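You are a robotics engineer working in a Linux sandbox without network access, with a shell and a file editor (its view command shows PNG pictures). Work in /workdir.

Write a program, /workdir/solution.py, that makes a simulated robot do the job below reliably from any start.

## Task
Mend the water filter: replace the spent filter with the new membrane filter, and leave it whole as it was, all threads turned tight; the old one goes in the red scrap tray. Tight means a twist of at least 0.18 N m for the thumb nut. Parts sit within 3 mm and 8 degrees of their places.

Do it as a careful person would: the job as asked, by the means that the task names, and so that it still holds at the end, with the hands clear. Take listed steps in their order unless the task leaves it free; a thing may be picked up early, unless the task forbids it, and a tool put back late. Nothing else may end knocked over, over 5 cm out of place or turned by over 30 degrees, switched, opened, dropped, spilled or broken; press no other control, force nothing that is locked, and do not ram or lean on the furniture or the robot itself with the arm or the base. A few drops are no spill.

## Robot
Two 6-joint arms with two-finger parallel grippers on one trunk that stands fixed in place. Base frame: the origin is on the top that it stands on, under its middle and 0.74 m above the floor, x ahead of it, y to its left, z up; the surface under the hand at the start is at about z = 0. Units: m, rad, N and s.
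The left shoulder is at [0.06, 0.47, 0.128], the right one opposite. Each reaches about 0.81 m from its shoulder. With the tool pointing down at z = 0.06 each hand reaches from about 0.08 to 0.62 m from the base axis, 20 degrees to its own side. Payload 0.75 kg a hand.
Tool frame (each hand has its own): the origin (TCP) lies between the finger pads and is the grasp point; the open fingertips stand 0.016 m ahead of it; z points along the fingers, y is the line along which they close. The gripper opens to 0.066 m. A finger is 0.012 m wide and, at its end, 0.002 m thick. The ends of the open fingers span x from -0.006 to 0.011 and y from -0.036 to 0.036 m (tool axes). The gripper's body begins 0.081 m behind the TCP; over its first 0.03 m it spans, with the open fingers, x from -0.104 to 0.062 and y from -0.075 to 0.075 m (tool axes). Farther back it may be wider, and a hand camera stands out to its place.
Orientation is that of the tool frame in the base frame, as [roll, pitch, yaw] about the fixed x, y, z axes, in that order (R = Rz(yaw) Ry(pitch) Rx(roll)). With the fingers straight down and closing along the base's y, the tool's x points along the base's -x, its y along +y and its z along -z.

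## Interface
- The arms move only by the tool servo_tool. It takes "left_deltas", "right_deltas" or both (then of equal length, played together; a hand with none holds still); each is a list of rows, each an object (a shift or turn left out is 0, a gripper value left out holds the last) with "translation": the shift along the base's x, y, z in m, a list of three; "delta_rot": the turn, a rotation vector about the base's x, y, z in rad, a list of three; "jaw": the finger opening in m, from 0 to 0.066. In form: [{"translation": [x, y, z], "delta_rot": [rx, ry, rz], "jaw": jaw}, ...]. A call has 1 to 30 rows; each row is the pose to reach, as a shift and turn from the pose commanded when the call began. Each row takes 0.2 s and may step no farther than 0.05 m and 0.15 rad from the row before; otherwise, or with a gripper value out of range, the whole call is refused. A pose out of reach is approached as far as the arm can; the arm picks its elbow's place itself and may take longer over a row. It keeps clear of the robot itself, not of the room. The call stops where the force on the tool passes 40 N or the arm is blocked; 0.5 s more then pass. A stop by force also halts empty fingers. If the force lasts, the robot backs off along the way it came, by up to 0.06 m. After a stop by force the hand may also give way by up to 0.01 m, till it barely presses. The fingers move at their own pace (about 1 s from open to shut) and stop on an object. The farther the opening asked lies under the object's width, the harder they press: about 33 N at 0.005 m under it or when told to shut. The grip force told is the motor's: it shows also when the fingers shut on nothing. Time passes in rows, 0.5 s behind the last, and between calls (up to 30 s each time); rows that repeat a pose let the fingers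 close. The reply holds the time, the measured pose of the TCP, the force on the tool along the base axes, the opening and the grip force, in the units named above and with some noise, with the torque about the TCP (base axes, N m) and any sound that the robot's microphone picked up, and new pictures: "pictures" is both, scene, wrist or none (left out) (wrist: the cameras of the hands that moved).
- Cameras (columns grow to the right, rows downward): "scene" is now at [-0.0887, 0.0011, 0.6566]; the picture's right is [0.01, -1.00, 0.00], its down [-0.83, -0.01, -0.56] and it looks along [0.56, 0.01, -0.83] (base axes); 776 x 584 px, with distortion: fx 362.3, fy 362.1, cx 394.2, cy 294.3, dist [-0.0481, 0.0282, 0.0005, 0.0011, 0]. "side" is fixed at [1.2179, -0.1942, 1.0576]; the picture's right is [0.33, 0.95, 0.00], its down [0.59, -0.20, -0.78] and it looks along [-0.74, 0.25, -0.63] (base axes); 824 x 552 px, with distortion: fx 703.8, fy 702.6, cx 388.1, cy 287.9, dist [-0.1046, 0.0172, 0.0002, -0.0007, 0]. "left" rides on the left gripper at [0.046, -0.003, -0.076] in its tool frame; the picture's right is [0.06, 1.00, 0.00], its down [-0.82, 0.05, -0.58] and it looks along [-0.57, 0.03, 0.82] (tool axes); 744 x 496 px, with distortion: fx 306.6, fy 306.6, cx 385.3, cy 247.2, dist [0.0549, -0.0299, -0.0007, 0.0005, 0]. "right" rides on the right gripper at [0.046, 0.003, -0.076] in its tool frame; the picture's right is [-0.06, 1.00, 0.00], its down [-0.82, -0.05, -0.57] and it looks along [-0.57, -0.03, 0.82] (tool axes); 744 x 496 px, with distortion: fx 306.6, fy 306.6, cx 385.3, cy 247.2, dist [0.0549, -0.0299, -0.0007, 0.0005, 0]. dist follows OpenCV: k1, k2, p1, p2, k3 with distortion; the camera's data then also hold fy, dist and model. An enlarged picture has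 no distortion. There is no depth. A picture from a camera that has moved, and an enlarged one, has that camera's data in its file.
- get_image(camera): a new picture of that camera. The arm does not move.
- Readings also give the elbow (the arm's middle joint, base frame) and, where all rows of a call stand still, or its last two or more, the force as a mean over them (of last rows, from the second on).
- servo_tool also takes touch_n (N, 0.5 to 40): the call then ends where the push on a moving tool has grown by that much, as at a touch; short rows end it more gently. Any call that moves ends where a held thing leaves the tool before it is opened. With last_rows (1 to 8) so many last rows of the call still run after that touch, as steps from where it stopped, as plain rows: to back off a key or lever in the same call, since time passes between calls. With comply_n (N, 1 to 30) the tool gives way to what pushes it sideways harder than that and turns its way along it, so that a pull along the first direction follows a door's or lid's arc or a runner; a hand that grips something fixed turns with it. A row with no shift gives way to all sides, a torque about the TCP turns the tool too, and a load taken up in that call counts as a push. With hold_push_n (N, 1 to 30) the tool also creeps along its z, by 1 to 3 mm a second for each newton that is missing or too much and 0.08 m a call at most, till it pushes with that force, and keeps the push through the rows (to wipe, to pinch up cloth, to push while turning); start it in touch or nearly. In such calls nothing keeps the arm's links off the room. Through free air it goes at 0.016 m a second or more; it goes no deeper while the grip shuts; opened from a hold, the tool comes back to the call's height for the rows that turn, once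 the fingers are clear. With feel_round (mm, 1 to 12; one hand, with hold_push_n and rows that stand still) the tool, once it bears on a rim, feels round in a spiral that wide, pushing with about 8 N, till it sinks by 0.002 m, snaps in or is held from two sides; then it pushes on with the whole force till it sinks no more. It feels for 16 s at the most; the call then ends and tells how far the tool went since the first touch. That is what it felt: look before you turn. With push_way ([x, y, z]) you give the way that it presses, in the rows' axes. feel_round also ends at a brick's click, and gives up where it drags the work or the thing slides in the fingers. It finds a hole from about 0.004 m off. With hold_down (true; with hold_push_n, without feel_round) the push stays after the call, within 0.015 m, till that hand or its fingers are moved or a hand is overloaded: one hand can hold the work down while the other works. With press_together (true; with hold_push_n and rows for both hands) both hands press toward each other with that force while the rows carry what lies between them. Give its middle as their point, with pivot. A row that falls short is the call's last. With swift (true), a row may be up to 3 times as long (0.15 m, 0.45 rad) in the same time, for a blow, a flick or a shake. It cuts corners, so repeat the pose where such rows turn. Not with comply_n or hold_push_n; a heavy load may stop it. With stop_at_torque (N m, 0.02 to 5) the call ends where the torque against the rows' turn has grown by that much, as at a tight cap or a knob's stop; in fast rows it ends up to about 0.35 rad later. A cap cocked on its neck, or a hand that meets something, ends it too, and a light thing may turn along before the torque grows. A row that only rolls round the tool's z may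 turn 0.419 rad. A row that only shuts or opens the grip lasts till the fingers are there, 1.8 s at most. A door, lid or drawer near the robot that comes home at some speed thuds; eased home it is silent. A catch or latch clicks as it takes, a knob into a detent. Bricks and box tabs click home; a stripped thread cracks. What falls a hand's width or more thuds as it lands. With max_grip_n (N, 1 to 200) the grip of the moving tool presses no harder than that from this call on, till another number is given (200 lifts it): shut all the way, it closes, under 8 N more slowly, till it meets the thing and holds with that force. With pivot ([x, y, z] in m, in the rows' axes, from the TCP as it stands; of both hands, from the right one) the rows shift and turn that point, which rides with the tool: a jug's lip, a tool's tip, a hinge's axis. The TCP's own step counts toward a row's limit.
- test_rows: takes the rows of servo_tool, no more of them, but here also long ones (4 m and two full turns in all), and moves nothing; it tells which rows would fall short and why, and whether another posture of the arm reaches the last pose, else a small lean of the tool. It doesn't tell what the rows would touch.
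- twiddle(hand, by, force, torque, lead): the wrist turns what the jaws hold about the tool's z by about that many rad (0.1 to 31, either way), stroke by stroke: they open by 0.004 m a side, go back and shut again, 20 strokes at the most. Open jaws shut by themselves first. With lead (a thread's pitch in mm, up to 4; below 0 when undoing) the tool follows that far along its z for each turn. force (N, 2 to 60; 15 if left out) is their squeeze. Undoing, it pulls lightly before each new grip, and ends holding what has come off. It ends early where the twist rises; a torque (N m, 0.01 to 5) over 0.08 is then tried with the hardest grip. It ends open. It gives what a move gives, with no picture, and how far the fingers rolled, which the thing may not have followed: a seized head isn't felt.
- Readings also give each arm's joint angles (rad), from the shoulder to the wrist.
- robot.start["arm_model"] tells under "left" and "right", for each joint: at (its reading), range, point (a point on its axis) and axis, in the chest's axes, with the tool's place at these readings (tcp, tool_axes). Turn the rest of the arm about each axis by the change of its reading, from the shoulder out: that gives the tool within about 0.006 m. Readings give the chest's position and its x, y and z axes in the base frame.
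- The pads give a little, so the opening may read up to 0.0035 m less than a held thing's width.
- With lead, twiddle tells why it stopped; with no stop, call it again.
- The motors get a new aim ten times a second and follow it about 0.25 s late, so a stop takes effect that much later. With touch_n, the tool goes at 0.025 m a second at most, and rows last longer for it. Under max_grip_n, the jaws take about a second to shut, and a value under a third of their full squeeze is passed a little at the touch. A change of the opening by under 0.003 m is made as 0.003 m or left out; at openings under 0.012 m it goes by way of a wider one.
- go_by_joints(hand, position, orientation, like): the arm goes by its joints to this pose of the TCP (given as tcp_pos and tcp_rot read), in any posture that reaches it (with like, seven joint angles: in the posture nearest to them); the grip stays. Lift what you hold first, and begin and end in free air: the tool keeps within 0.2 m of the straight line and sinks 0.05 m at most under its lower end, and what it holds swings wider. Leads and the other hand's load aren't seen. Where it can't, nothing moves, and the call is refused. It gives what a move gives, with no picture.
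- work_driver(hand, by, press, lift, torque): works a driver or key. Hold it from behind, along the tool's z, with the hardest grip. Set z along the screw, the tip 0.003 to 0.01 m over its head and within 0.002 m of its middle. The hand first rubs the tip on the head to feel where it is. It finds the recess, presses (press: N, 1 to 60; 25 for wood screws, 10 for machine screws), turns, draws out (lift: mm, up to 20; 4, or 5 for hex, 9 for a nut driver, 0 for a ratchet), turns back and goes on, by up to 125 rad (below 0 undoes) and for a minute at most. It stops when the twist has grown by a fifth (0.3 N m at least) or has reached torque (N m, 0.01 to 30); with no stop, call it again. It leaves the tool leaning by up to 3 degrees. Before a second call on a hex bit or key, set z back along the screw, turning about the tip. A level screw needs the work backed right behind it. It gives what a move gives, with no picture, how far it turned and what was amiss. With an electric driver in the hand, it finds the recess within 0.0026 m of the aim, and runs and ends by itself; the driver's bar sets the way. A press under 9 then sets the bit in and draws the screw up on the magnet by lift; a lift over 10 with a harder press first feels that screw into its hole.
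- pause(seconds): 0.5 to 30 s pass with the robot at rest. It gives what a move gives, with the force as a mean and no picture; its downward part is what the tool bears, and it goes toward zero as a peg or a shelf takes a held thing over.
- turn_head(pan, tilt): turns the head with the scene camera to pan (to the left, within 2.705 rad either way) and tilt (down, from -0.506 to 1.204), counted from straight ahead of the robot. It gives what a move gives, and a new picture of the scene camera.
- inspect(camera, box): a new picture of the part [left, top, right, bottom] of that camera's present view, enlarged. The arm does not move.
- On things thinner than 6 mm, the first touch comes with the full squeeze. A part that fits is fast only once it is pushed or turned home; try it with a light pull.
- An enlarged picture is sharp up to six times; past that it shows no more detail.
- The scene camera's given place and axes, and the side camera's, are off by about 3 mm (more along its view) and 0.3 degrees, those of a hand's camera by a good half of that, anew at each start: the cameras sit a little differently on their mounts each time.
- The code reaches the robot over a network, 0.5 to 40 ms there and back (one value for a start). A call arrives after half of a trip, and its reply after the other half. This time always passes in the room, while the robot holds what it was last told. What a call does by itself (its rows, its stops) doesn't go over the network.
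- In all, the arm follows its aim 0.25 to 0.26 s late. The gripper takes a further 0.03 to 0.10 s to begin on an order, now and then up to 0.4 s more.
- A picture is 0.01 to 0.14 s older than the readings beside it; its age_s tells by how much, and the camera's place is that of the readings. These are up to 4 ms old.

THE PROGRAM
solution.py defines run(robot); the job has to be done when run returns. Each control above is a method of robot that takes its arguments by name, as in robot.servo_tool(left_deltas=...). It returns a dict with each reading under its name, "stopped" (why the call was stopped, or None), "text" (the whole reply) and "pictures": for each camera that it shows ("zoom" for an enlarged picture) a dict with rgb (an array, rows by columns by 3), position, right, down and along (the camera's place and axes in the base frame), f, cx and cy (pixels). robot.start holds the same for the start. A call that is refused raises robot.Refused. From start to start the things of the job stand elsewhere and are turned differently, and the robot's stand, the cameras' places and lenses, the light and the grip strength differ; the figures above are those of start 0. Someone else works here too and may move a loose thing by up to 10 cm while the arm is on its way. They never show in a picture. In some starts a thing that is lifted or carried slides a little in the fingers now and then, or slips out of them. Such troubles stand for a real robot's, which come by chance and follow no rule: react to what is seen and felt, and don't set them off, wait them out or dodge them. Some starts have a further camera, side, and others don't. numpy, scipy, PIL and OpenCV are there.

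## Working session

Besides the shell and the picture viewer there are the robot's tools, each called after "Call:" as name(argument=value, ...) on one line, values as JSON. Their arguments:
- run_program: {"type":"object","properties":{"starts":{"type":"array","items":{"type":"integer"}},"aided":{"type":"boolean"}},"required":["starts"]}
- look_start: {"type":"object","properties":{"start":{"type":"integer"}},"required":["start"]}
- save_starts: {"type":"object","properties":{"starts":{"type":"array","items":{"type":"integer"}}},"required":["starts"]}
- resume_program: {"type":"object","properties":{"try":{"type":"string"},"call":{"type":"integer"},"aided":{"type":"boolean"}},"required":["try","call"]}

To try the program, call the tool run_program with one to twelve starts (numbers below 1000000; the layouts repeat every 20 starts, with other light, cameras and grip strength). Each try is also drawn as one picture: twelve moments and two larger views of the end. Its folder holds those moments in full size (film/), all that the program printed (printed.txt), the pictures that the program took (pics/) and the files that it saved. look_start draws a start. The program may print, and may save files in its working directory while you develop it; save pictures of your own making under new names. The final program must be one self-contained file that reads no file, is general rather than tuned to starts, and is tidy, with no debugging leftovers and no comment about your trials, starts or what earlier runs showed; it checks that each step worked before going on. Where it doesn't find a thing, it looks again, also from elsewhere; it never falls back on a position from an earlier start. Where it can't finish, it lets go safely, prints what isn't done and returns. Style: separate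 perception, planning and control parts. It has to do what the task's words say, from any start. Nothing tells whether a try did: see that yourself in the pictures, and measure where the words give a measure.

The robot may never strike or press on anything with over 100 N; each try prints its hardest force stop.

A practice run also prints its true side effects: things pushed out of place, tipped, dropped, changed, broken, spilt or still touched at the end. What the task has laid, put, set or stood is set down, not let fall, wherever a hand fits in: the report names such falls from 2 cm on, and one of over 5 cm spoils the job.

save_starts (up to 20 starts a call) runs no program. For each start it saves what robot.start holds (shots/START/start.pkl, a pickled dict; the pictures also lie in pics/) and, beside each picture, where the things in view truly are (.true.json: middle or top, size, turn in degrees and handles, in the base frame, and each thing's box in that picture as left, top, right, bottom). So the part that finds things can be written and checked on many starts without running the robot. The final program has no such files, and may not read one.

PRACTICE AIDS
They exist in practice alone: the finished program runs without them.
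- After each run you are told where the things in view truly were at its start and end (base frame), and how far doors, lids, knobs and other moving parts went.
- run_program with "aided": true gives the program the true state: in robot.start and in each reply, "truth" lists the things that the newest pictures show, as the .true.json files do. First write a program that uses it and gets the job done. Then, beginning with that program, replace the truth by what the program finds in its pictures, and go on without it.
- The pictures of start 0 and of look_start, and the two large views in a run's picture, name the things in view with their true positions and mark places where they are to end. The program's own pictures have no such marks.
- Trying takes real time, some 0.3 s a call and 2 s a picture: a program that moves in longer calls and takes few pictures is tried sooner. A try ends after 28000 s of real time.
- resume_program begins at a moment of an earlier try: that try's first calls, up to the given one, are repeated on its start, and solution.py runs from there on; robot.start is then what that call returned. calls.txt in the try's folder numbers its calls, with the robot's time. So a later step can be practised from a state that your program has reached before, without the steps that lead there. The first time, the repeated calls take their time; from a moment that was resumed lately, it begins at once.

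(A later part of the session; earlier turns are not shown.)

```bash
cd /workdir; ls; wc -l src/*.py; cat build.sh; cat src/a_geom.py src/b_kit.py
```

```text
__pycache__
ba.py
build.sh
ck
dev.py
kin0.py
mock.py
mont.py
pics
plot.py
relook.py
runs
shots
solution.py
src
src_old
src_v1
start0
t1.py
t10.py
t11.py
t12.py
t13.py
t14.py
t15.py
t16.py
t17.py
t18.py
t19.py
t2.py
t20.py
t21.py
t22.py
t23.py
t24.py
t25.py
t26.py
t27.py
t28.py
t3.py
t30.py
t31.py
t32.py
t33.py
t34.py
t4.py
t5.py
t6.py
t7.py
t8.py
t9.py
v
   247 src/a_geom.py
   121 src/b_kit.py
   297 src/c_vision.py
   271 src/d_scene.py
   336 src/e_arm.py
   173 src/f_plan.py
   305 src/g_hand.py
   302 src/h_job.py
    11 src/i_run.py
    13 src/x_exp.py
   101 src/z_dev.py
  2177 total
#!/bin/bash
# build.sh dev [until] | final
cd /workdir/src; cat a_geom.py b_kit.py c_vision.py d_scene.py e_arm.py f_plan.py g_hand.py h_job.py > ../solution.py
if [ "$1" = dev ]; then cat z_dev.py $3 >> ../solution.py; printf "def run(robot): dev_run(robot,${2:-99})\n" >> ../solution.py; else cat i_run.py >> ../solution.py; fi
python3 -m py_compile ../solution.py
import collections
import copy
import itertools

import cv2
import numpy as np
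from scipy.optimize import linear_sum_assignment
from scipy.spatial import ConvexHull
from scipy.spatial.transform import Rotation

# ======================================================================================
# Geometry: poses are 4 x 4 matrices, lengths are metres, angles radians
# ======================================================================================

MM = 0.001
DEG = np.pi / 180
EX, EY, EZ = np.eye(3)


def turn(vector):
    return cv2.Rodrigues(np.asarray(vector, float).reshape(3, 1))[0]


def turn_vector(matrix):
    return Rotation.from_matrix(matrix).as_rotvec()


def pose(position=(0, 0, 0), rotation=None):
    result = np.eye(4)
    result[:3, 3] = position
    if rotation is not None:
        result[:3, :3] = rotation
    return result


def inverse(p):
    return pose(-p[:3, :3].T @ p[:3, 3], p[:3, :3].T)


def tidied(p):
    """The pose with rounding errors taken out of its rotation."""
    rotation = p[:3, :3]
    return pose(p[:3, 3], rotation @ (3 * np.eye(3) - rotation.T @ rotation) / 2)


def apply(p, points):
    return np.asarray(points, float) @ p[:3, :3].T + p[:3, 3]


def shifted(p, shift):
    return pose(p[:3, 3] + shift, p[:3, :3])


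def nudged(p, step):
    """The pose after a shift (step[:3]) and a turn about its origin (step[3:]), in outer axes."""
    return pose(p[:3, 3] + step[:3], turn(step[3:]) @ p[:3, :3])


def difference(goal, p):
    """The step for which nudged(p, step) is the goal."""
    return np.r_[goal[:3, 3] - p[:3, 3], turn_vector(goal[:3, :3] @ p[:3, :3].T)]


def norm(vectors):
    return np.sqrt(np.sum(np.square(vectors), axis=-1))


def unit(vectors):
    return vectors / np.maximum(norm(vectors), 1e-12)[..., None]


def angle_between(a, b):
    return float(np.arccos(np.clip(unit(a) @ unit(b), -1, 1)))


def wrapped(angle):
    return (angle + np.pi) % (2 * np.pi) - np.pi


def yaw_of(p):
    return float(np.arctan2(p[1, 0] - p[0, 1], p[0, 0] + p[1, 1]))


def upright(position, yaw=0.0):
    return pose(position, turn(EZ * yaw))


def raised(p, height):
    return shifted(p, EZ * height)


def grid(*axes):
    return np.stack(np.meshgrid(*axes), -1).reshape(-1, len(axes))


# ======================================================================================
# Solids: they give points along their edges, can be hit by rays, and tell their distance
# ======================================================================================

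EDGE_STEP = 1.0 * MM


def line_samples(a, b):
    count = max(2, int(norm(b - a) / EDGE_STEP))
    along = (np.arange(count) + 0.5)[:, None] / count
    return a + along * (b - a), np.tile((b - a) / count, (count, 1))


def join_samples(samples):
    if not samples:
        return np.zeros((0, 3)), np.zeros((0, 3))
    return np.vstack([s[0] for s in samples]), np.vstack([s[1] for s in samples])


class Hull:
    """The convex hull of some corners. Without 'traced' it only hides what is behind it."""

    label = None

    def __init__(self, corners, material, traced=True):
        self.corners = np.array(corners, float)
        self.material = material
        hull = ConvexHull(self.corners)
        self.faces = hull.simplices
        self.planes = np.unique(np.round(hull.equations, 8), axis=0)
        self.middle = (self.corners.min(0) + self.corners.max(0)) / 2
        self.radius = norm(self.corners - self.middle).max()
        creases = set()
        for face, others in enumerate(hull.neighbors if traced else []):
            for other in others:
                if hull.equations[face, :3] @ hull.equations[other, :3] < 0.999:
                    creases.add(tuple(sorted(set(hull.simplices[face]) & set(hull.simplices[other]))))
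        self.creases = join_samples([line_samples(*self.corners[list(c)]) for c in sorted(creases)])

    def edges(self, eye):
        return self.creases

    def hit(self, eye, rays):
        slope = self.planes[:, :3] @ rays.T
        gap = -(self.planes[:, :3] @ eye + self.planes[:, 3])[:, None]
        reach = gap / np.where(np.abs(slope) < 1e-12, 1e-12, slope)
        enter = np.where(slope < 0, reach, -np.inf).max(0)
        leave = np.where(slope >= 0, reach, np.inf).min(0)
        return np.where((enter < leave) & (enter > 0), enter, np.inf)

    def distance(self, points):
        return (points @ self.planes[:, :3].T + self.planes[:, 3]).max(-1)

    def skin(self, step=0.01):
        """Points on the surface, about a step apart."""
        points = []
        for a, b, c in self.corners[self.faces]:
            count = int(np.ceil(max(norm(a - b), norm(b - c), norm(c - a)) / step))
            u, v = grid(*[np.linspace(0, 1, count + 1)] * 2).T
            points.append((a + np.outer(u, b - a) + np.outer(v, c - a))[u + v < 1.001])
        points = np.vstack(points)
        return np.vstack([self.corners, points[np.unique(np.round(points / step), axis=0, return_index=True)[1]]])


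def block(size_x, size_y, low, high, material, at=(0, 0), traced=True):
    corners = [(at[0] + sx * size_x / 2, at[1] + sy * size_y / 2, z)
               for sx in (-1, 1) for sy in (-1, 1) for z in (low, high)]
    return Hull(corners, material, traced)


class Round:
    """A solid of revolution about the z axis of its frame, given by (radius, height) pairs.
    Between the two heights of 'label' it may have any colour."""

    def __init__(self, profile, material, frame=None, traced=True, label=None):
        self.profile = np.array(profile, float)
        self.material, self.label = material, label
        self.frame = np.eye(4) if frame is None else frame
        self.back = inverse(self.frame)
        self.traced = traced
        low, high = self.profile[0, 1], self.profile[-1, 1]
        self.middle = apply(self.frame, [0, 0, (low + high) / 2])
        self.radius = np.hypot(self.profile[:, 0].max(), (high - low) / 2)
        self.bands = [(r0, z0, z1, (r1 - r0) / (z1 - z0))
                      for (r0, z0), (r1, z1) in zip(self.profile, self.profile[1:]) if z1 > z0]
        rims = []
        for radius, z in self.profile if traced else []:
            count = max(40, int(2 * np.pi * radius / EDGE_STEP))
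            angles = np.arange(count) * 2 * np.pi / count
            cos, sin = radius * np.cos(angles), radius * np.sin(angles)
            rims.append((np.c_[cos, sin, np.full(count, z)], np.c_[-sin, cos, 0 * cos] * 2 * np.pi / count))
        self.rims = join_samples(rims)

    def edges(self, eye):
        x, y, z = apply(self.back, eye)
        samples = [self.rims]
        for r0, z0, z1, slope in self.bands if self.traced else []:
            ratio = (r0 + slope * (z - z0)) / max(np.hypot(x, y), 1e-9)
            for side in (-1, 1) if abs(ratio) < 1 else ():
                angle = np.arctan2(y, x) + side * np.arccos(ratio)
                out = np.array([np.cos(angle), np.sin(angle), 0])
                samples.append(line_samples(r0 * out + z0 * EZ, (r0 + slope * (z1 - z0)) * out + z1 * EZ))
        points, steps = join_samples(samples)
        return apply(self.frame, points), steps @ self.frame[:3, :3].T

    def hit(self, eye, rays):
        ex, ey, ez = apply(self.back, eye)
        dx, dy, dz = (rays @ self.frame[:3, :3]).T
        dz = np.where(np.abs(dz) < 1e-9, 1e-9, dz)
        best = np.full(len(rays), np.inf)
        for r0, z0, z1, slope in self.bands:
            level = r0 + slope * (ez - z0)
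            a = dx * dx + dy * dy - (slope * dz) ** 2
            a = np.where(np.abs(a) < 1e-12, 1e-12, a)
            b = ex * dx + ey * dy - level * slope * dz
            square = b * b - a * (ex * ex + ey * ey - level * level)
            reach = (-b - np.sqrt(np.maximum(square, 0))) / a
            z = ez + reach * dz
            best = np.where((square > 0) & (z >= z0) & (z <= z1) & (reach > 0) & (reach < best), reach, best)
            for z, radius in ((z0, r0), (z1, r0 + slope * (z1 - z0))):
                reach = (z - ez) / dz
                inside = (ex + reach * dx) ** 2 + (ey + reach * dy) ** 2 <= radius * radius
                best = np.where(inside & (reach > 0) & (reach < best), reach, best)
        return best

    def distance(self, points):
        x, y, z = apply(self.back, points).T
        aside = np.hypot(x, y) - self.profile[:, 0].max()
        beyond = np.maximum(self.profile[0, 1] - z, z - self.profile[-1, 1])
        return np.where((aside > 0) & (beyond > 0), np.hypot(aside, beyond), np.maximum(aside, beyond))

    def skin(self, step=0.01):
        radius, low, high = self.profile[:, 0].max(), self.profile[0, 1], self.profile[-1, 1]
        angle, z = grid(np.arange(12) * np.pi / 6, np.linspace(low, high, 2 + int((high - low) / step))).T
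        return apply(self.frame, np.c_[radius * np.cos(angle), radius * np.sin(angle), z])


class Body:
    """Solids that move as one."""

    def __init__(self, name, solids, place=None):
        self.name = name
        self.solids = solids
        self.place = np.eye(4) if place is None else place

    def distance(self, points):
        local = apply(inverse(self.place), points)
        return np.min([solid.distance(local) for solid in self.solids], axis=0)

    def skin(self, step=0.01):
        return np.vstack([solid.skin(step) for solid in self.solids])

# ======================================================================================
# The kit and the fingers: what they look like. The rack's frame has its y along the row
# of filters and z = 0 on the table; a part's frame is at the middle of its underside
# ======================================================================================

# name: redness, blueness, their spreads, least and greatest brightness (see colour_features)
MATERIALS = {
    "unknown": (0.0, 0.0, 9.0, 9.0, 0.0, 9.0),
    "hidden": (0.0, 0.0, 9.0, 9.0, 0.0, 9.0),
    "table": (0.04, -0.10, 0.09, 0.14, 4.7, 5.6),
    "mat": (-0.23, 0.25, 0.12, 0.12, 4.0, 5.25),
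    "base": (-0.10, 0.05, 0.08, 0.08, 4.1, 5.2),
    "steel": (0.0, 0.03, 0.09, 0.09, 4.2, 5.6),
    "screw": (0.0, 0.0, 0.10, 0.11, 3.8, 5.6),
    "black": (0.0, 0.02, 0.14, 0.14, 2.5, 4.3),
    "white": (0.0, -0.01, 0.07, 0.08, 5.1, 5.6),
    "seal": (-0.6, 0.5, 0.35, 0.25, 4.5, 5.5),
    "blue": (-0.6, 0.5, 0.35, 0.25, 4.4, 5.5),
    "green": (-0.75, -0.45, 0.35, 0.2, 4.1, 5.3),
    "brown": (0.45, -0.55, 0.18, 0.3, 3.9, 5.2),
    "stained": (0.09, -0.07, 0.09, 0.10, 4.4, 5.5),
    "yellow": (0.13, -0.95, 0.12, 0.42, 4.7, 5.6),
    "cork": (0.35, -0.45, 0.16, 0.22, 4.3, 5.4),
    "red": (1.05, -0.05, 0.35, 0.18, 4.3, 5.5),
}
MATERIAL = {name: number for number, name in enumerate(MATERIALS)}
MATERIAL_TABLE = np.array(list(MATERIALS.values()), np.float32)
SPENT, FRESH = "brown", "yellow"
FITTED_COLOURS = ("white", "blue", SPENT, "green")

MAT_SIZE, MAT_TOP = np.array([0.3058, 0.6756]), 0.009
RING_Y, RING_RADIUS, RING_TOP = -0.2602, 0.030, 0.0227
PITCH, STUD_Y, STUD_TOP, BASE_TOP = 0.063, 0.150, 0.176, 0.0422
FOOT_Z, FILTER_RADIUS, FILTER_SHOULDER, FILTER_HEIGHT, NIPPLE_RADIUS = 0.023, 0.024, 0.125, 0.149, 0.008
LABEL_HEIGHTS, LABEL_HALF_ANGLE = (0.040, 0.100), 79 * DEG
BAR_Z, BAR_SIZE = 0.1482, (0.0371, 0.3355, 0.009)
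NUT_Z, NUT_RADIUS, NUT_HEIGHT, THREAD_Z, THREAD_LEAD = 0.1572, 0.0147, 0.017, 0.165, 0.00125
LINK_Z, PIPE_Z, PIPE_RADIUS = 0.158, 0.0256, 0.0075
TRAY_SIZE, TRAY_FLOOR = (0.1996, 0.104, 0.035), 0.004
SLOT_YS = PITCH * np.array([1.5, 0.5, -0.5, -1.5])


def board_solids():
    return [block(*MAT_SIZE + 0.08, -0.01, 0, "table", traced=False),
            block(*MAT_SIZE + 0.004, 0, MAT_TOP - 0.0002, "table", traced=False),
            block(*MAT_SIZE, MAT_TOP - 0.0002, MAT_TOP, "mat"),
            Round([(RING_RADIUS, MAT_TOP), (RING_RADIUS, RING_TOP)], "cork", pose((0, RING_Y, 0)))]


def rack_solids():
    solids = [block(0.0913, 0.3438, MAT_TOP, 0.0112, "steel"),
              block(0.083, 0.335, 0.0112, BASE_TOP, "base", traced=False)]
    return solids + [Round([(0.007, BASE_TOP), (0.007, BAR_Z)], "steel", pose((0, y, 0))) for y in (-STUD_Y, STUD_Y)]


def stud_solids():
    length = STUD_TOP - BAR_Z
    return [Round([(0.004, 0), (0.004, length - MM), (0.003, length)], "screw")]


def filter_solids(colour):
    radius, top, nipple = FILTER_RADIUS, FILTER_SHOULDER, NIPPLE_RADIUS
    return [Round([(radius - 0.0042, 0), (radius, 0.0042), (radius, BASE_TOP - FOOT_Z), (radius, top - 0.0042),
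                   (radius - 0.0042, top)], colour, label=LABEL_HEIGHTS),
            Round([(nipple, top), (nipple, FILTER_HEIGHT - 0.0027), (nipple - 0.0015, FILTER_HEIGHT)],
                  "stained" if colour == SPENT else "white")]


def bar_solids():
    top = BAR_SIZE[2]
    holes = [(y, 0.0092) for y in SLOT_YS] + [(-STUD_Y, 0.0052), (STUD_Y, 0.0052)]
    return [block(*BAR_SIZE[:2], 0, top, "steel")] + [
        Round([(radius, top), (radius, top + 0.0001)], "unknown", pose((0, y, 0))) for y, radius in holes]


def nut_solids():
    return [Round([(0.0070, 0), (0.0070, 0.003)], "black", traced=False),
            Round([(0.0135, 0.003), (NUT_RADIUS, 0.0055), (NUT_RADIUS, 0.0160), (0.0139, NUT_HEIGHT)], "black")]


def link_solids():
    solids = [Round([(PIPE_RADIUS, -PITCH / 2), (PIPE_RADIUS, PITCH / 2)], "white",
                    pose((0, 0, PIPE_Z), turn(EX * np.pi / 2)))]
    for y in (-PITCH / 2, PITCH / 2):
        solids.append(Round([(0.0125, 0.0046), (0.0125, 0.031), (0.0097, 0.034)], "white", pose((0, y, 0))))
        solids.append(Round([(0.01245, 0), (0.01245, 0.0046)], "seal", pose((0, y, 0))))
    return solids


def tray_solids():
    length, width, height = TRAY_SIZE
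    return [Hull([(sx * (length / 2 - a - taper), sy * (width / 2 - b - taper), z) for sx in (-1, 1) for sy in (-1, 1)
                  for a, b in ((0.006, 0), (0, 0.006)) for z, taper in ((0, 0.002), (height, 0))], "red")]


BLADE = np.array([(8.7, 0.2, 16.7), (-1.4, -0.1, 15.95), (-22.3, 5.65, -42.2), (15.6, 17.7, -19.9)]) * MM


def on_both_fingers(corners, opening, material, traced=False):
    return [Hull((corners + (0, opening / 2, 0)) * (1, side, 1), material, traced) for side in (-1, 1)]


def finger_solids(opening, traced=False):
    """The fingers as the hand's camera sees them, in the tool's frame; only the blades have a known outline."""
    back = np.array([(8, 3, 9), (-1, 2, 10), (19, 7, -27), (19, 60, -27), (24, 7, -81), (24, 60, -81),
                     (-24, 7, -42), (-30, 7, -81), (-30, 60, -81)]) * MM
    return (on_both_fingers(BLADE, opening, "black" if traced else "hidden", traced)
            + on_both_fingers(back[2:] if traced else back, opening, "hidden"))


def finger_bulk(opening):
    """The room that the fingers need."""
    corners = np.vstack([BLADE, grid([-0.030, 0.024], [0, 0.042], [-0.081]), grid([-0.003, 0.010], [0.003], [0.016])])
    return on_both_fingers(corners, opening, "hidden")


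def gripper_solids():
    """The gripper's body and its camera, in the tool's frame."""
    return [block(0.166, 0.150, -0.20, -0.081, "hidden", (-0.021, 0), False),
            block(0.055, 0.050, -0.10, -0.064, "hidden", (0.055, 0), False)]
```

```bash
cd /workdir; cat src/c_vision.py
```

```text
# ======================================================================================
# Perception: pictures, and fitting the solids' outlines to them
# ======================================================================================

class View:
    """A picture with its lens. Points and rays are in the camera's frame."""

    def __init__(self, picture):
        self.rgb = np.ascontiguousarray(picture["rgb"]).astype(np.float32)
        self.size = np.array(self.rgb.shape[1::-1])
        self.focal = np.array([picture["f"], picture.get("fy") or picture["f"]], float)
        self.centre = np.array([picture["cx"], picture["cy"]], float) - 0.5
        self.bend = np.array(picture["dist"], float) if picture.get("dist") is not None else np.zeros(5)
        axes = np.array([picture["right"], picture["down"], picture["along"]], float).T
        self.told = pose(picture["position"], Rotation.from_matrix(axes).as_matrix())
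        self.place = self.told.copy()

    def distorted(self, flat):
        k1, k2, p1, p2, k3 = self.bend
        x, y = flat[..., 0], flat[..., 1]
        r2 = np.minimum(x * x + y * y, 2.6)
        radial = 1 + r2 * (k1 + r2 * (k2 + r2 * k3))
        return np.stack([x * radial + 2 * p1 * x * y + p2 * (r2 + 2 * x * x),
                         y * radial + p1 * (r2 + 2 * y * y) + 2 * p2 * x * y], axis=-1)

    def project(self, points):
        flat = points[..., :2] / np.maximum(points[..., 2:], 1e-4)
        return self.distorted(flat) * self.focal + self.centre

    def rays(self, pixels):
        bent = (np.asarray(pixels, float) - self.centre) / self.focal
        flat = bent
        for _ in range(6 if self.bend.any() else 0):
            flat = flat + bent - self.distorted(flat)
        return unit(np.concatenate([flat, np.ones_like(flat[..., :1])], axis=-1))

    def pixels_of(self, world_points):
        return self.project(apply(inverse(self.place), world_points))

    def point_at(self, pixel, height):
        ray = self.rays(pixel) @ self.place[:3, :3].T
        return self.place[:3, 3] + ray * ((height - self.place[2, 3]) / ray[..., 2:])

    def contains(self, pixels, margin=3):
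        return np.all((pixels > margin) & (pixels < self.size - 1 - margin), axis=-1)

    def colours(self, pixels):
        count = pixels.size // 2
        sheet = np.resize(np.asarray(pixels, np.float32), (count // 512 + 1, 512, 2))
        found = cv2.remap(self.rgb, sheet, None, cv2.INTER_LINEAR, borderMode=cv2.BORDER_REPLICATE)
        return found.reshape(-1, 3)[:count].reshape(pixels.shape[:-1] + (3,))


def colour_features(rgb):
    """Redness, blueness and brightness, all on a log scale."""
    logs = np.log(np.asarray(rgb, np.float32) + 12)
    return np.stack([logs[..., 0] - logs[..., 1], logs[..., 2] - logs[..., 1], logs.max(-1)], axis=-1)


def likeness(features, material):
    """From 0 to 1: how well colours suit a material (an index, or one index for each colour)."""
    red, blue, red_spread, blue_spread, darkest, brightest = np.moveaxis(MATERIAL_TABLE[material], -1, 0)
    outside = np.maximum(np.maximum(darkest - features[..., 2], features[..., 2] - brightest), 0)
    return np.exp(-0.5 * (((features[..., 0] - red) / red_spread) ** 2
                          + ((features[..., 1] - blue) / blue_spread) ** 2 + (outside / 0.18) ** 2))


def cast(view, bodies, rays):
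    """For each ray: the distance to the first solid, its material and the number of its body."""
    depth = np.full(len(rays), np.inf)
    material = np.full(len(rays), MATERIAL["unknown"])
    owner = np.full(len(rays), -1)
    for number, body in enumerate(bodies):
        camera = inverse(body.place) @ view.place
        eye, local = camera[:3, 3], rays @ camera[:3, :3].T
        for solid in body.solids:
            offset = solid.middle - eye
            near = np.flatnonzero(offset @ offset - np.maximum(local @ offset, 0) ** 2 <= solid.radius ** 2)
            if len(near):
                reach = solid.hit(eye, local[near])
                closer = reach < depth[near]
                near = near[closer]
                depth[near], material[near], owner[near] = reach[closer], MATERIAL[solid.material], number
                if solid.label:
                    height = eye[2] + depth[near] * local[near, 2]
                    material[near[(height > solid.label[0]) & (height < solid.label[1])]] = MATERIAL["unknown"]
    return depth, material, owner


class Outline:
    """The points of the bodies' edges (or of 'only' some) that a view shows between two materials."""

    def __init__(self, view, bodies, spacing=4.0, only=None):
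        points, steps, owners, solids = [], [], [], []
        for number, body in enumerate(bodies):
            eye = apply(inverse(body.place), view.place[:3, 3])
            for index, solid in enumerate(body.solids if only is None or body in only else []):
                local, step = solid.edges(eye)
                points.append(local)
                steps.append(step)
                owners.append(np.full(len(local), number))
                solids.append(np.full(len(local), index))
        self.view, self.bodies = view, bodies
        self.points, self.owner, self.solid = np.vstack(points), np.concatenate(owners), np.concatenate(solids)
        seen = self.in_camera()
        pixels = view.project(seen)
        along = view.project(self.in_camera(self.points + np.vstack(steps))) - pixels
        length = norm(along) * (view.contains(pixels) & (seen[:, 2] > 0.4 * norm(seen)))
        keep = np.flatnonzero(np.diff(np.floor(np.cumsum(length) / spacing), prepend=0) > 0)
        normal = unit(along[keep]) @ np.array([[0, 1], [-1, 0]])
        probes = pixels[keep, None] + normal[:, None] * np.array([-2.4, -0.6, 0, 0.6, 2.4])[:, None]
        depth, material, _ = (a.reshape(-1, 5) for a in cast(view, bodies, view.rays(probes.reshape(-1, 2))))
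        clear = ((depth[:, 2] > norm(seen[keep]) - 0.6 * MM) & (material[:, 1] != material[:, 3])
                 & (material[:, 0] == material[:, 1]) & (material[:, 3] == material[:, 4])
                 & np.all(material != MATERIAL["hidden"], axis=1))
        self.index = keep = keep[clear]
        self.points, self.owner, self.solid = self.points[keep], self.owner[keep], self.solid[keep]
        self.pixels, self.normal, self.sides = pixels[keep], normal[clear], material[clear][:, [0, 4]]

    def in_camera(self, points=None):
        points = self.points if points is None else points
        frames = np.array([inverse(self.view.place) @ body.place for body in self.bodies])[self.owner]
        return np.einsum("nij,nj->ni", frames[:, :3, :3], points) + frames[:, :3, 3]

    def offsets(self):
        """How far each point has moved along its normal since the outline was made, in pixels."""
        return np.sum((self.view.project(self.in_camera()) - self.pixels) * self.normal, axis=1)

    def search(self, reach, keep=3):
        """Finds the likeliest steps of colour across each edge, within so many pixels."""
        pad = 5
        half = int(2 * reach) + pad
        across = np.arange(-half, half + 1) * 0.5
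        line = self.pixels[:, None] + self.normal[:, None] * across[:, None]
        aside = self.normal[:, None, ::-1] * (1, -1)
        profile = sum(self.view.colours(line + k * aside) for k in (-1, 0, 1)) / 3
        slope = norm(profile[:, pad + 1:-pad + 3] + profile[:, pad:-pad + 2]
                     - profile[:, pad - 2:-pad] - profile[:, pad - 3:-pad - 1]) / 2
        before, middle, after = slope[:, :-2], slope[:, 1:-1], slope[:, 2:]
        features = colour_features(profile)
        suits = (np.sqrt(likeness(features[:, 1:-2 * pad + 1], self.sides[:, :1]) + 0.002)
                 * np.sqrt(likeness(features[:, 2 * pad - 1:-1], self.sides[:, 1:]) + 0.002))
        score = suits * middle ** 2 / (middle ** 2 + 18 ** 2)
        score *= (middle >= before) & (middle > after) & self.view.contains(line[:, pad:-pad], 1)
        where = across[pad:-pad] + 0.25 * (before - after) / np.minimum(before - 2 * middle + after, -1e-6)
        best = np.argsort(-score, axis=1)[:, :keep]
        self.found, self.score = np.take_along_axis(where, best, 1), np.take_along_axis(score, best, 1)

    def match(self, blur):
        """For each point the miss to its likeliest step, in pixels, and how sure that is (0 to 1)."""
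        miss = self.found - self.offsets()[:, None]
        weight = self.score / (1 + (miss / (2 * blur)) ** 2) ** 2
        best = np.argmax(weight, axis=1)[:, None]
        return np.take_along_axis(miss, best, 1)[:, 0], np.take_along_axis(weight, best, 1)[:, 0]

    def gradients(self):
        """The points in the world, and the change of their offsets with a shift of them."""
        seen = self.in_camera()
        base = self.view.project(seen)
        slopes = [np.sum((self.view.project(seen + 1e-5 * axis) - base) * self.normal, axis=1) / 1e-5
                  for axis in np.eye(3)]
        return apply(self.view.place, seen), np.array(slopes).T @ self.view.place[:3, :3].T


class Freedom:
    """Views and bodies that may move as one, about a frame, by about 'spread' along and about its axes."""

    def __init__(self, members, frame, spread):
        self.members = members
        self.frame = frame.copy()
        self.spread = np.array(spread, float)
        self.moved = np.zeros(6)
        self.doubt = self.spread.copy()

    def move(self, step):
        after = tidied(self.frame @ pose(step[:3], turn(step[3:])))
        for member in self.members:
            member.place = tidied(after @ inverse(self.frame) @ member.place)
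        self.frame = after
        self.moved += step

    def columns(self, outline, points, slopes):
        sign = np.array([body in self.members for body in outline.bodies], float)[outline.owner]
        sign -= outline.view in self.members
        axes = self.frame[:3, :3]
        return sign[:, None] * np.c_[slopes @ axes, np.cross(points - self.frame[:3, 3], slopes) @ axes]


def sweep(view, bodies, freedom, reach, only=None):
    """Tries many steps within a freedom's spread at once, and makes the one that meets most edges."""
    outline = Outline(view, bodies, 4.0, only)
    if len(outline.points):
        outline.search(reach, keep=4)
        steps = np.random.default_rng(0).normal(size=(1500, 6)) * freedom.spread * np.linspace(0, 1.3, 1500)[:, None]
        offsets = steps @ freedom.columns(outline, *outline.gradients()).T
        met = outline.score / (1 + ((outline.found - offsets[..., None]) / (1 + reach / 12)) ** 2)
        freedom.move(steps[np.argmax(met.max(axis=2).sum(axis=1))])


def fit(sights, freedoms, reaches=(12, 4), only=None):
    """Moves the freedoms till the outlines lie on the edges of the pictures; sights are (view, bodies)."""
    spread = np.concatenate([freedom.spread for freedom in freedoms])
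    outlines = []
    for reach in reaches:
        outlines = [Outline(view, bodies, 4.0 if reach < 6 else 6.0, only) for view, bodies in sights]
        outlines = [outline for outline in outlines if len(outline.points)]
        for outline in outlines:
            outline.search(reach)
        for blur in np.geomspace(reach / 2, max(reach / 10, 0.4), 6):
            moved = np.concatenate([freedom.moved for freedom in freedoms])
            matrix, pull = np.eye(len(spread)), -moved / np.maximum(spread, 1e-12)
            for outline in outlines:
                miss, weight = outline.match(blur)
                points, slopes = outline.gradients()
                rows = np.hstack([freedom.columns(outline, points, slopes) for freedom in freedoms]) * spread
                weighted = rows.T * weight / (3 * blur) ** 2
                matrix += weighted @ rows
                pull += weighted @ miss
            cover = np.linalg.inv(matrix)
            step, doubt = cover @ pull * spread, np.sqrt(np.diag(cover)) * spread
            for number, freedom in enumerate(freedoms):
                freedom.move(step[6 * number:6 * number + 6])
                freedom.doubt = doubt[6 * number:6 * number + 6]
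    return outlines


def agreement(outlines, bodies):
    """The share of the bodies' outline that lies on fitting edges, and the number of such points."""
    hits = [np.zeros(0, bool)]
    for outline in outlines:
        miss, weight = outline.match(0.8)
        mine = np.array([body in bodies for body in outline.bodies])[outline.owner]
        hits.append(((np.abs(miss) < 1.2) & (weight > 0.1))[mine])
    hits = np.concatenate(hits)
    return (float(hits.mean()) if len(hits) else 0.0), int(hits.sum())


def coarse_turn(view, bodies, reach):
    """Turns the view, by up to so many radians, till the colours lie where the bodies put them."""
    grid = np.stack(np.meshgrid(np.arange(6, view.size[0], 12.0), np.arange(6, view.size[1], 12.0)), -1)
    rays = view.rays(grid.reshape(-1, 2))
    _, material, _ = cast(view, bodies, rays)
    known = material > MATERIAL["hidden"]
    rays, material = rays[known], material[known]
    small = cv2.resize(view.rgb, None, fx=0.25, fy=0.25, interpolation=cv2.INTER_AREA)
    features = colour_features(small)
    maps = np.array([likeness(features, m) for m in range(len(MATERIALS))])
    maps = (maps + 0.03) / (maps.mean(axis=(1, 2), keepdims=True) + 0.03)
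    maps = np.log(maps) * (likeness(features, MATERIAL["black"]) < 0.5)
    maps = np.pad(maps, ((0, 0), (1, 1), (1, 1)))
    best, span = np.zeros(3), reach
    while span > 0.25 * DEG:
        steps = np.linspace(-span, span, 7)
        trials = best + np.stack(np.meshgrid(steps, steps, steps), -1).reshape(-1, 3)
        cells = view.project(rays @ Rotation.from_rotvec(trials).as_matrix()) / 4 + 1.125
        columns = np.clip(cells[..., 0].astype(int), 0, maps.shape[2] - 1)
        rows = np.clip(cells[..., 1].astype(int), 0, maps.shape[1] - 1)
        best, span = trials[np.argmax(maps[material, rows, columns].sum(axis=1))], span * 0.4
    view.place = view.place @ pose(rotation=turn(best))


class Evidence:
    """Where a picture shows a material that the known bodies do not account for."""

    CELL = 3

    def __init__(self, view, bodies, material):
        small = cv2.resize(view.rgb, tuple(view.size // self.CELL), interpolation=cv2.INTER_AREA)
        self.view, self.scale = view, view.size / small.shape[1::-1]
        cells = grid(np.arange(small.shape[1]), np.arange(small.shape[0]))
        depth, known, _ = cast(view, bodies, view.rays((cells + 0.5) * self.scale - 0.5))
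        self.depth, known = depth.reshape(small.shape[:2]), known.reshape(small.shape[:2])
        features = colour_features(small)
        self.wanted = np.minimum(3 * likeness(features, MATERIAL[material]), 1)
        self.odds = self.wanted - likeness(features, known) * (known > MATERIAL["hidden"]) * self.wanted

    def score(self, points, normals, size):
        """How well sets of surface points (the last two axes) lie in a patch of that material, about so large."""
        facing = np.sum((self.view.place[:3, 3] - points) * normals, axis=-1) > 0
        seen = apply(inverse(self.view.place), points)
        pixels = self.view.project(seen)
        window = int(3 * size / np.median(norm(seen)) * self.view.focal[0] / self.CELL) + 3
        odds = self.odds - 0.7 * cv2.blur(self.wanted, (window, window))
        column, row = np.moveaxis(np.clip(pixels / self.scale, 0, np.array(odds.shape[::-1]) - 1).astype(int), -1, 0)
        shown = self.view.contains(pixels) & (seen[..., 2] > 0) & (self.depth[row, column] > norm(seen) - 8 * MM)
        return np.sum(odds[row, column] * shown * facing, axis=-1) / (1 + np.sum(facing, axis=-1))


def shown_colours(view, bodies, points):
    """The colour features at points of the bodies' surfaces, and which of them the view shows."""
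    seen = apply(inverse(view.place), points)
    pixels = view.project(seen)
    shown = view.contains(pixels) & (seen[:, 2] > 0) & (cast(view, bodies, unit(seen))[0] > norm(seen) - 2 * MM)
    return colour_features(view.colours(pixels)), shown
```

```bash
cd /workdir; cat src/d_scene.py
```

```text
# ======================================================================================
# Perception: the scene, with where each thing is believed to be
# ======================================================================================

FITTED, LOOSE, HELD, LOST = "fitted", "loose", "held", "lost"
STANDING = np.eye(4)
SIDES = {"left": 1, "right": -1}

# Where the pads take a part, above its underside, and how wide it is there
Grasp = collections.namedtuple("Grasp", "height width")
# The height at which a part begins to enter its seat, how far to the side it may then be,
# and how far from its middle its two openings are
Entry = collections.namedtuple("Entry", "height play span")


class Part(Body):
    """A thing that can move. 'seat' is its place in the rack's frame. 'rests' are the ways it
    can lie on a flat top, each with the turn after which it looks the same (0: any turn).
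    'lay_by' is the spot, in the rack's frame, near which it is best put aside."""

    def __init__(self, name, solids, material, rests, seat=None, grasp=None, entry=None, lay_by=None):
        super().__init__(name, solids)
        self.material, self.rests, self.seat = material, rests, seat
        self.grasp, self.entry, self.lay_by = grasp, entry, lay_by
        self.state = LOST if seat is None else FITTED
        self.points = self.skin()
        low, high = self.points.min(0), self.points.max(0)
        self.middle, self.size, self.top = (low + high) / 2, float(np.median(high - low)), high[2]
        self.round = rests[0][1] == 0

    @property
    def centre(self):
        return apply(self.place, self.middle)

    @property
    def tilt(self):
        return angle_between(self.place[:3, 2], EZ)

    def stand_in(self, place):
        """A twin of the part at a place where it is going to be."""
        twin = copy.copy(self)
        twin.place = place
        return twin

    def core(self, count=100):
        """Some points just under the surface where that has the part's own colour, and its normals there."""
        points = np.vstack([solid.skin() for solid in self.solids if solid.material == self.material])
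        low, high = self.solids[0].label or (np.inf, np.inf)
        points = points[(points[:, 2] < low) | (points[:, 2] > high)]
        points = points[np.random.default_rng(0).permutation(len(points))[:count]]
        body = Body(self.name, self.solids)
        normals = unit(np.array([body.distance(points + MM * axis) - body.distance(points - MM * axis)
                                 for axis in np.eye(3)]).T)
        return points - 2 * MM * normals, normals


def on_its_side(axis, height):
    return pose((0, 0, height), turn(axis * np.pi / 2))


def new_filter(name, colour, seat=None):
    rests = [(STANDING, 0), (on_its_side(EY, FILTER_RADIUS), 2 * np.pi)]
    return Part(name, filter_solids(colour), colour, rests, seat, Grasp(0.138, 2 * NIPPLE_RADIUS),
                Entry(BASE_TOP, 2 * MM, 0))


def level_freedom(members, position, shift, spin=0.0):
    return Freedom(members, pose(position), [shift, shift, 0, 0, 0, spin])


def camera_freedom(view):
    """A fixed camera may be a little off its told place."""
    freedom = Freedom([view], view.place, [3 * MM] * 3 + [0.3 * DEG] * 3)
    error = inverse(view.told) @ view.place
    freedom.moved = np.r_[error[:3, 3], turn_vector(error[:3, :3])]
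    return freedom


class Scene:
    def __init__(self):
        self.board = Body("board", board_solids())
        self.rack = Body("rack", rack_solids())
        self.tray = Part("scrap tray", tray_solids(), "red", [(STANDING, np.pi)])
        self.fresh = new_filter("new filter", FRESH)
        self.bar = Part("clamp bar", bar_solids(), "steel", [(STANDING, np.pi)], pose((0, 0, BAR_Z)),
                        Grasp(0.0085, BAR_SIZE[0]), Entry(STUD_TOP, 1.2 * MM, STUD_Y), (-0.12, -0.035, 0))
        self.studs, self.nuts, self.links = {}, {}, {}
        for side, sign in SIDES.items():
            self.studs[side] = Part(f"{side} stud", stud_solids(), "screw", [(STANDING, 0)],
                                    pose((0, sign * STUD_Y, BAR_Z)))
            self.nuts[side] = Part(f"{side} thumb nut", nut_solids(), "black",
                                   [(STANDING, 0), (on_its_side(EY, NUT_RADIUS), np.pi)],
                                   pose((0, sign * STUD_Y, NUT_Z)), Grasp(0.0115, 2 * NUT_RADIUS),
                                   Entry(STUD_TOP, 1.0 * MM, 0), (0.03, sign * 0.41, 0))
            self.links[side] = Part(f"{side} pipe link", link_solids(), "white",
                                    [(STANDING, np.pi), (on_its_side(EY, 0.0125), 2 * np.pi)],
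                                    pose((0, sign * PITCH, LINK_Z)), Grasp(0.018, 2 * PIPE_RADIUS),
                                    Entry(FOOT_Z + FILTER_HEIGHT, 1.3 * MM, PITCH / 2), (-0.13, sign * 0.23 - 0.035, 0))
        self.filters = [new_filter("spent filter" if colour == SPENT else f"{colour} filter", colour, np.eye(4))
                        for colour in FITTED_COLOURS]
        self.spent = self.filters[FITTED_COLOURS.index(SPENT)]
        self.parts = [self.tray, self.fresh, self.bar, *self.filters,
                      *self.studs.values(), *self.nuts.values(), *self.links.values()]
        self.stock(FITTED_COLOURS)
        for part in self.assembly()[1:]:
            part.place = self.seat_of(part)
        self.rack_doubt = 3 * MM
        self.label_votes = np.zeros(180)

    def stock(self, colours):
        """Gives the filters their slots, from left to right."""
        self.filters.sort(key=lambda part: colours.index(part.material))
        for part, y in zip(self.filters, SLOT_YS):
            part.seat = pose((0, y, FOOT_Z))
            part.place = self.seat_of(part)
        self.fresh.seat = self.spent.seat

    def put_rack(self, place):
        step = place @ inverse(self.rack.place)
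        for body in self.assembly():
            body.place = tidied(step @ body.place)

    def seat_of(self, part):
        return self.rack.place @ part.seat

    def assembly(self):
        return [self.rack] + [part for part in self.parts if part.state == FITTED]

    def bodies(self, without=()):
        things = [self.board, self.rack] + [part for part in self.parts if part.state != LOST]
        return [thing for thing in things if thing not in without]

    def loose(self):
        return [part for part in self.parts if part.state == LOOSE]

    def ring(self):
        return Body("ring", self.board.solids[-1:], self.board.place)

    def in_slots(self):
        """The filters that are in the rack, from left to right."""
        return [self.fresh if part is self.spent and self.fresh.state == FITTED else part for part in self.filters]

    def mat_margin(self, points):
        """How far points lie inside the mat's edge."""
        return np.min(MAT_SIZE / 2 - np.abs(apply(inverse(self.board.place), points)[..., :2]), axis=-1)

    def rack_freedom(self, doubt):
        return level_freedom(self.assembly(), self.rack.place[:3, 3], doubt, doubt / STUD_Y)

    def engaged(self, part):
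        """Whether a part is on or in its seat."""
        return norm((part.place - self.seat_of(part))[:2, 3]) < 5 * MM and part.place[2, 3] < part.entry.height - 2 * MM

    def in_tray(self, part):
        return bool(np.all(np.abs(apply(inverse(self.tray.place), part.centre)[:2]) < np.array(TRAY_SIZE[:2]) / 2))

    def mat_in(self, view):
        """Roughly where the board's blue mat is in a picture of the whole table, or None."""
        cells = grid(np.arange(0.0, 0.8, 0.004), np.arange(-0.7, 0.7, 0.004), [MAT_TOP]).reshape(350, 200, 3)
        pixels = view.pixels_of(cells)
        blue = (likeness(colour_features(view.colours(pixels)), MATERIAL["mat"]) > 0.1) & view.contains(pixels)
        blue = cv2.morphologyEx(blue.astype(np.uint8), cv2.MORPH_OPEN, np.ones((4, 4)))
        count, labels, sizes, _ = cv2.connectedComponentsWithStats(cv2.dilate(blue, np.ones((5, 5))))
        if count < 2:
            return None
        patch = cells[(labels == 1 + np.argmax(sizes[1:, -1])) & (blue > 0)]
        (x, y), _, angle = cv2.minAreaRect(patch[:, :2].astype(np.float32))
        return upright((x, y, 0), wrapped(4 * angle * DEG) / 4)

    def survey(self, view):
        """Finds the board and the rack in a picture of the whole table, and tells whether it did."""
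        mat = self.mat_in(view)
        if mat is None:
            return False
        before = self.board.place, self.rack.place
        self.board.place = mat
        fit([(view, [self.board])], [camera_freedom(view), level_freedom([self.board], mat[:3, 3], 0.02, 0.05)],
            (24, 12, 6))
        board, eye = self.board.place, view.place
        for spot in sorted(grid(*[np.arange(-3, 4) * 0.04] * 2, [0]), key=norm):
            self.board.place, view.place = board, eye
            self.put_rack(board @ pose(spot))
            for doubt, reaches in ((0.03, (24, 12, 6)), (0.005, (6, 3))):
                freedoms = [camera_freedom(view), level_freedom([self.board], board[:3, 3], 0.005, 0.02)]
                outlines = fit([(view, self.bodies())], freedoms + [self.rack_freedom(doubt)], reaches)
                if self.spent.state == FITTED:
                    self.stock(self.colours_in_rack(view))
            if agreement(outlines, [self.board])[0] > 0.35 and agreement(outlines, self.assembly())[0] > 0.5:
                self.rack_doubt = 3 * MM
                return True
        self.board.place = before[0]
        self.put_rack(before[1])
        return False

    def register(self, view):
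        """Corrects the place of a fixed camera by what it shows, and gives the outlines in it."""
        return fit([(view, self.bodies())], [camera_freedom(view)], (12, 6, 3))

    def colours_in_rack(self, view):
        angle, z = grid(np.arange(24) * np.pi / 12, [0.024, 0.030, 0.106, 0.112]).T
        ring = np.c_[FILTER_RADIUS * np.cos(angle), FILTER_RADIUS * np.sin(angle), z]
        suits = []
        for part in self.filters:
            features, shown = shown_colours(view, self.bodies(), apply(part.place, ring))
            suits.append([likeness(features[shown], MATERIAL[colour]).sum() for colour in FITTED_COLOURS])
        return [FITTED_COLOURS[index] for index in linear_sum_assignment(suits, maximize=True)[1]]

    def candidates(self, evidence, part, around, reach, count=5):
        """Resting places of a part, within reach of a point, at which its colour shows; best first."""
        step = max(min(part.size / 5, 0.012), reach / 45)
        span = np.arange(-reach, reach + step, step)
        spots = grid(around[0] + span, around[1] + span, [0.0])
        spots[:, 2] = MAT_TOP * (self.mat_margin(spots) > 0)
        found = []
        points, normals = part.core()
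        for rest, period in part.rests:
            for yaw in np.arange(0, max(period, 0.1), 15 * DEG):
                place = upright((0, 0, 0), yaw) @ rest
                place = shifted(place, -apply(place, part.middle) * (1, 1, 0))
                score = evidence.score(spots[:, None] + apply(place, points), normals @ place[:3, :3].T, part.size)
                for _ in range(3):
                    best = np.argmax(score)
                    found.append((score[best], shifted(place, spots[best]), spots[best], id(rest)))
                    score[norm(spots - spots[best]) < part.size] = -1
        chosen = []
        for trial in sorted(found, key=lambda trial: -trial[0]):
            if trial[0] > 0.04 and all(norm(trial[2] - c[2]) > part.size or trial[3] != c[3] for c in chosen):
                chosen.append(trial)
        return [trial[1] for trial in chosen[:count]]

    def find(self, view, part, around, reach, screens=()):
        """Searches a picture for a part, in its seat and on the flat tops, and tells whether it is there."""
        bodies = self.bodies([part]) + list(screens) + [part]
        trials = [(place, LOOSE) for place in self.candidates(Evidence(view, bodies[:-1], part.material), part, around, reach)]
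        if part.seat is not None and not any(other.seat is part.seat for other in self.assembly()[1:]):
            trials.append((self.seat_of(part), FITTED))
        best = (0.0, part.place, part.state)
        for part.place, state in trials:
            scale = view.focal[0] / norm(part.centre - view.place[:3, 3])
            for doubt in (0.012, 0.006):
                freedom = level_freedom([part], part.centre, doubt, 12 * doubt)
                if state == FITTED:
                    freedom = Freedom([part], part.place, [0.5 * MM, 0.5 * MM, doubt / 2, 0, 0, 0])
                sweep(view, bodies, freedom, min(2.5 * doubt * scale, 50), [part])
            share, count = agreement(fit([(view, bodies)], [freedom], (6, 3), [part]), [part])
            if share > 0.45 and count >= 10 and share * count ** 0.3 > best[0]:
                best = (share * count ** 0.3, part.place, state)
        score, part.place, part.state = best
        return score > 0

    def read_label(self, view, screens=()):
        """Adds what a picture shows of the new filter's label, and turns the filter's frame so that
        the label faces its -x. Tells how uncertain that turn still is."""
        angles = np.arange(180) * 2 * DEG
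        z, angle = grid(np.linspace(*LABEL_HEIGHTS, 9)[1:-1], angles).T
        out = np.c_[np.cos(angle), np.sin(angle), 0 * z]
        points = apply(self.fresh.place, out * FILTER_RADIUS + np.outer(z, EZ))
        features, shown = shown_colours(view, self.bodies() + list(screens), points)
        eye = apply(inverse(self.fresh.place), view.place[:3, 3]) * (1, 1, 0)
        facing = np.clip(np.sum(unit(eye - out * FILTER_RADIUS) * out, axis=1) - 0.3, 0, 0.5)
        yellow = np.clip((features[:, 0] - features[:, 1] - 0.25) / 0.3, 0, 1)
        sharpness = view.focal[0] / norm(self.fresh.centre - view.place[:3, 3]) / 500
        self.label_votes += np.mean(((1 - 2 * yellow) * facing * shown).reshape(180, -1), axis=1) * sharpness
        label = np.where(np.abs(wrapped(angles - np.pi)) < LABEL_HALF_ANGLE, 1.0, -1.0)
        scores = np.array([np.roll(label, shift) @ self.label_votes for shift in range(180)])
        best = int(np.argmax(scores))
        self.fresh.place = self.fresh.place @ upright((0, 0, 0), angles[best])
        self.label_votes = np.roll(self.label_votes, -best)
        return float(np.abs(wrapped(angles[scores > scores[best] - 0.6] - angles[best])).max())
```

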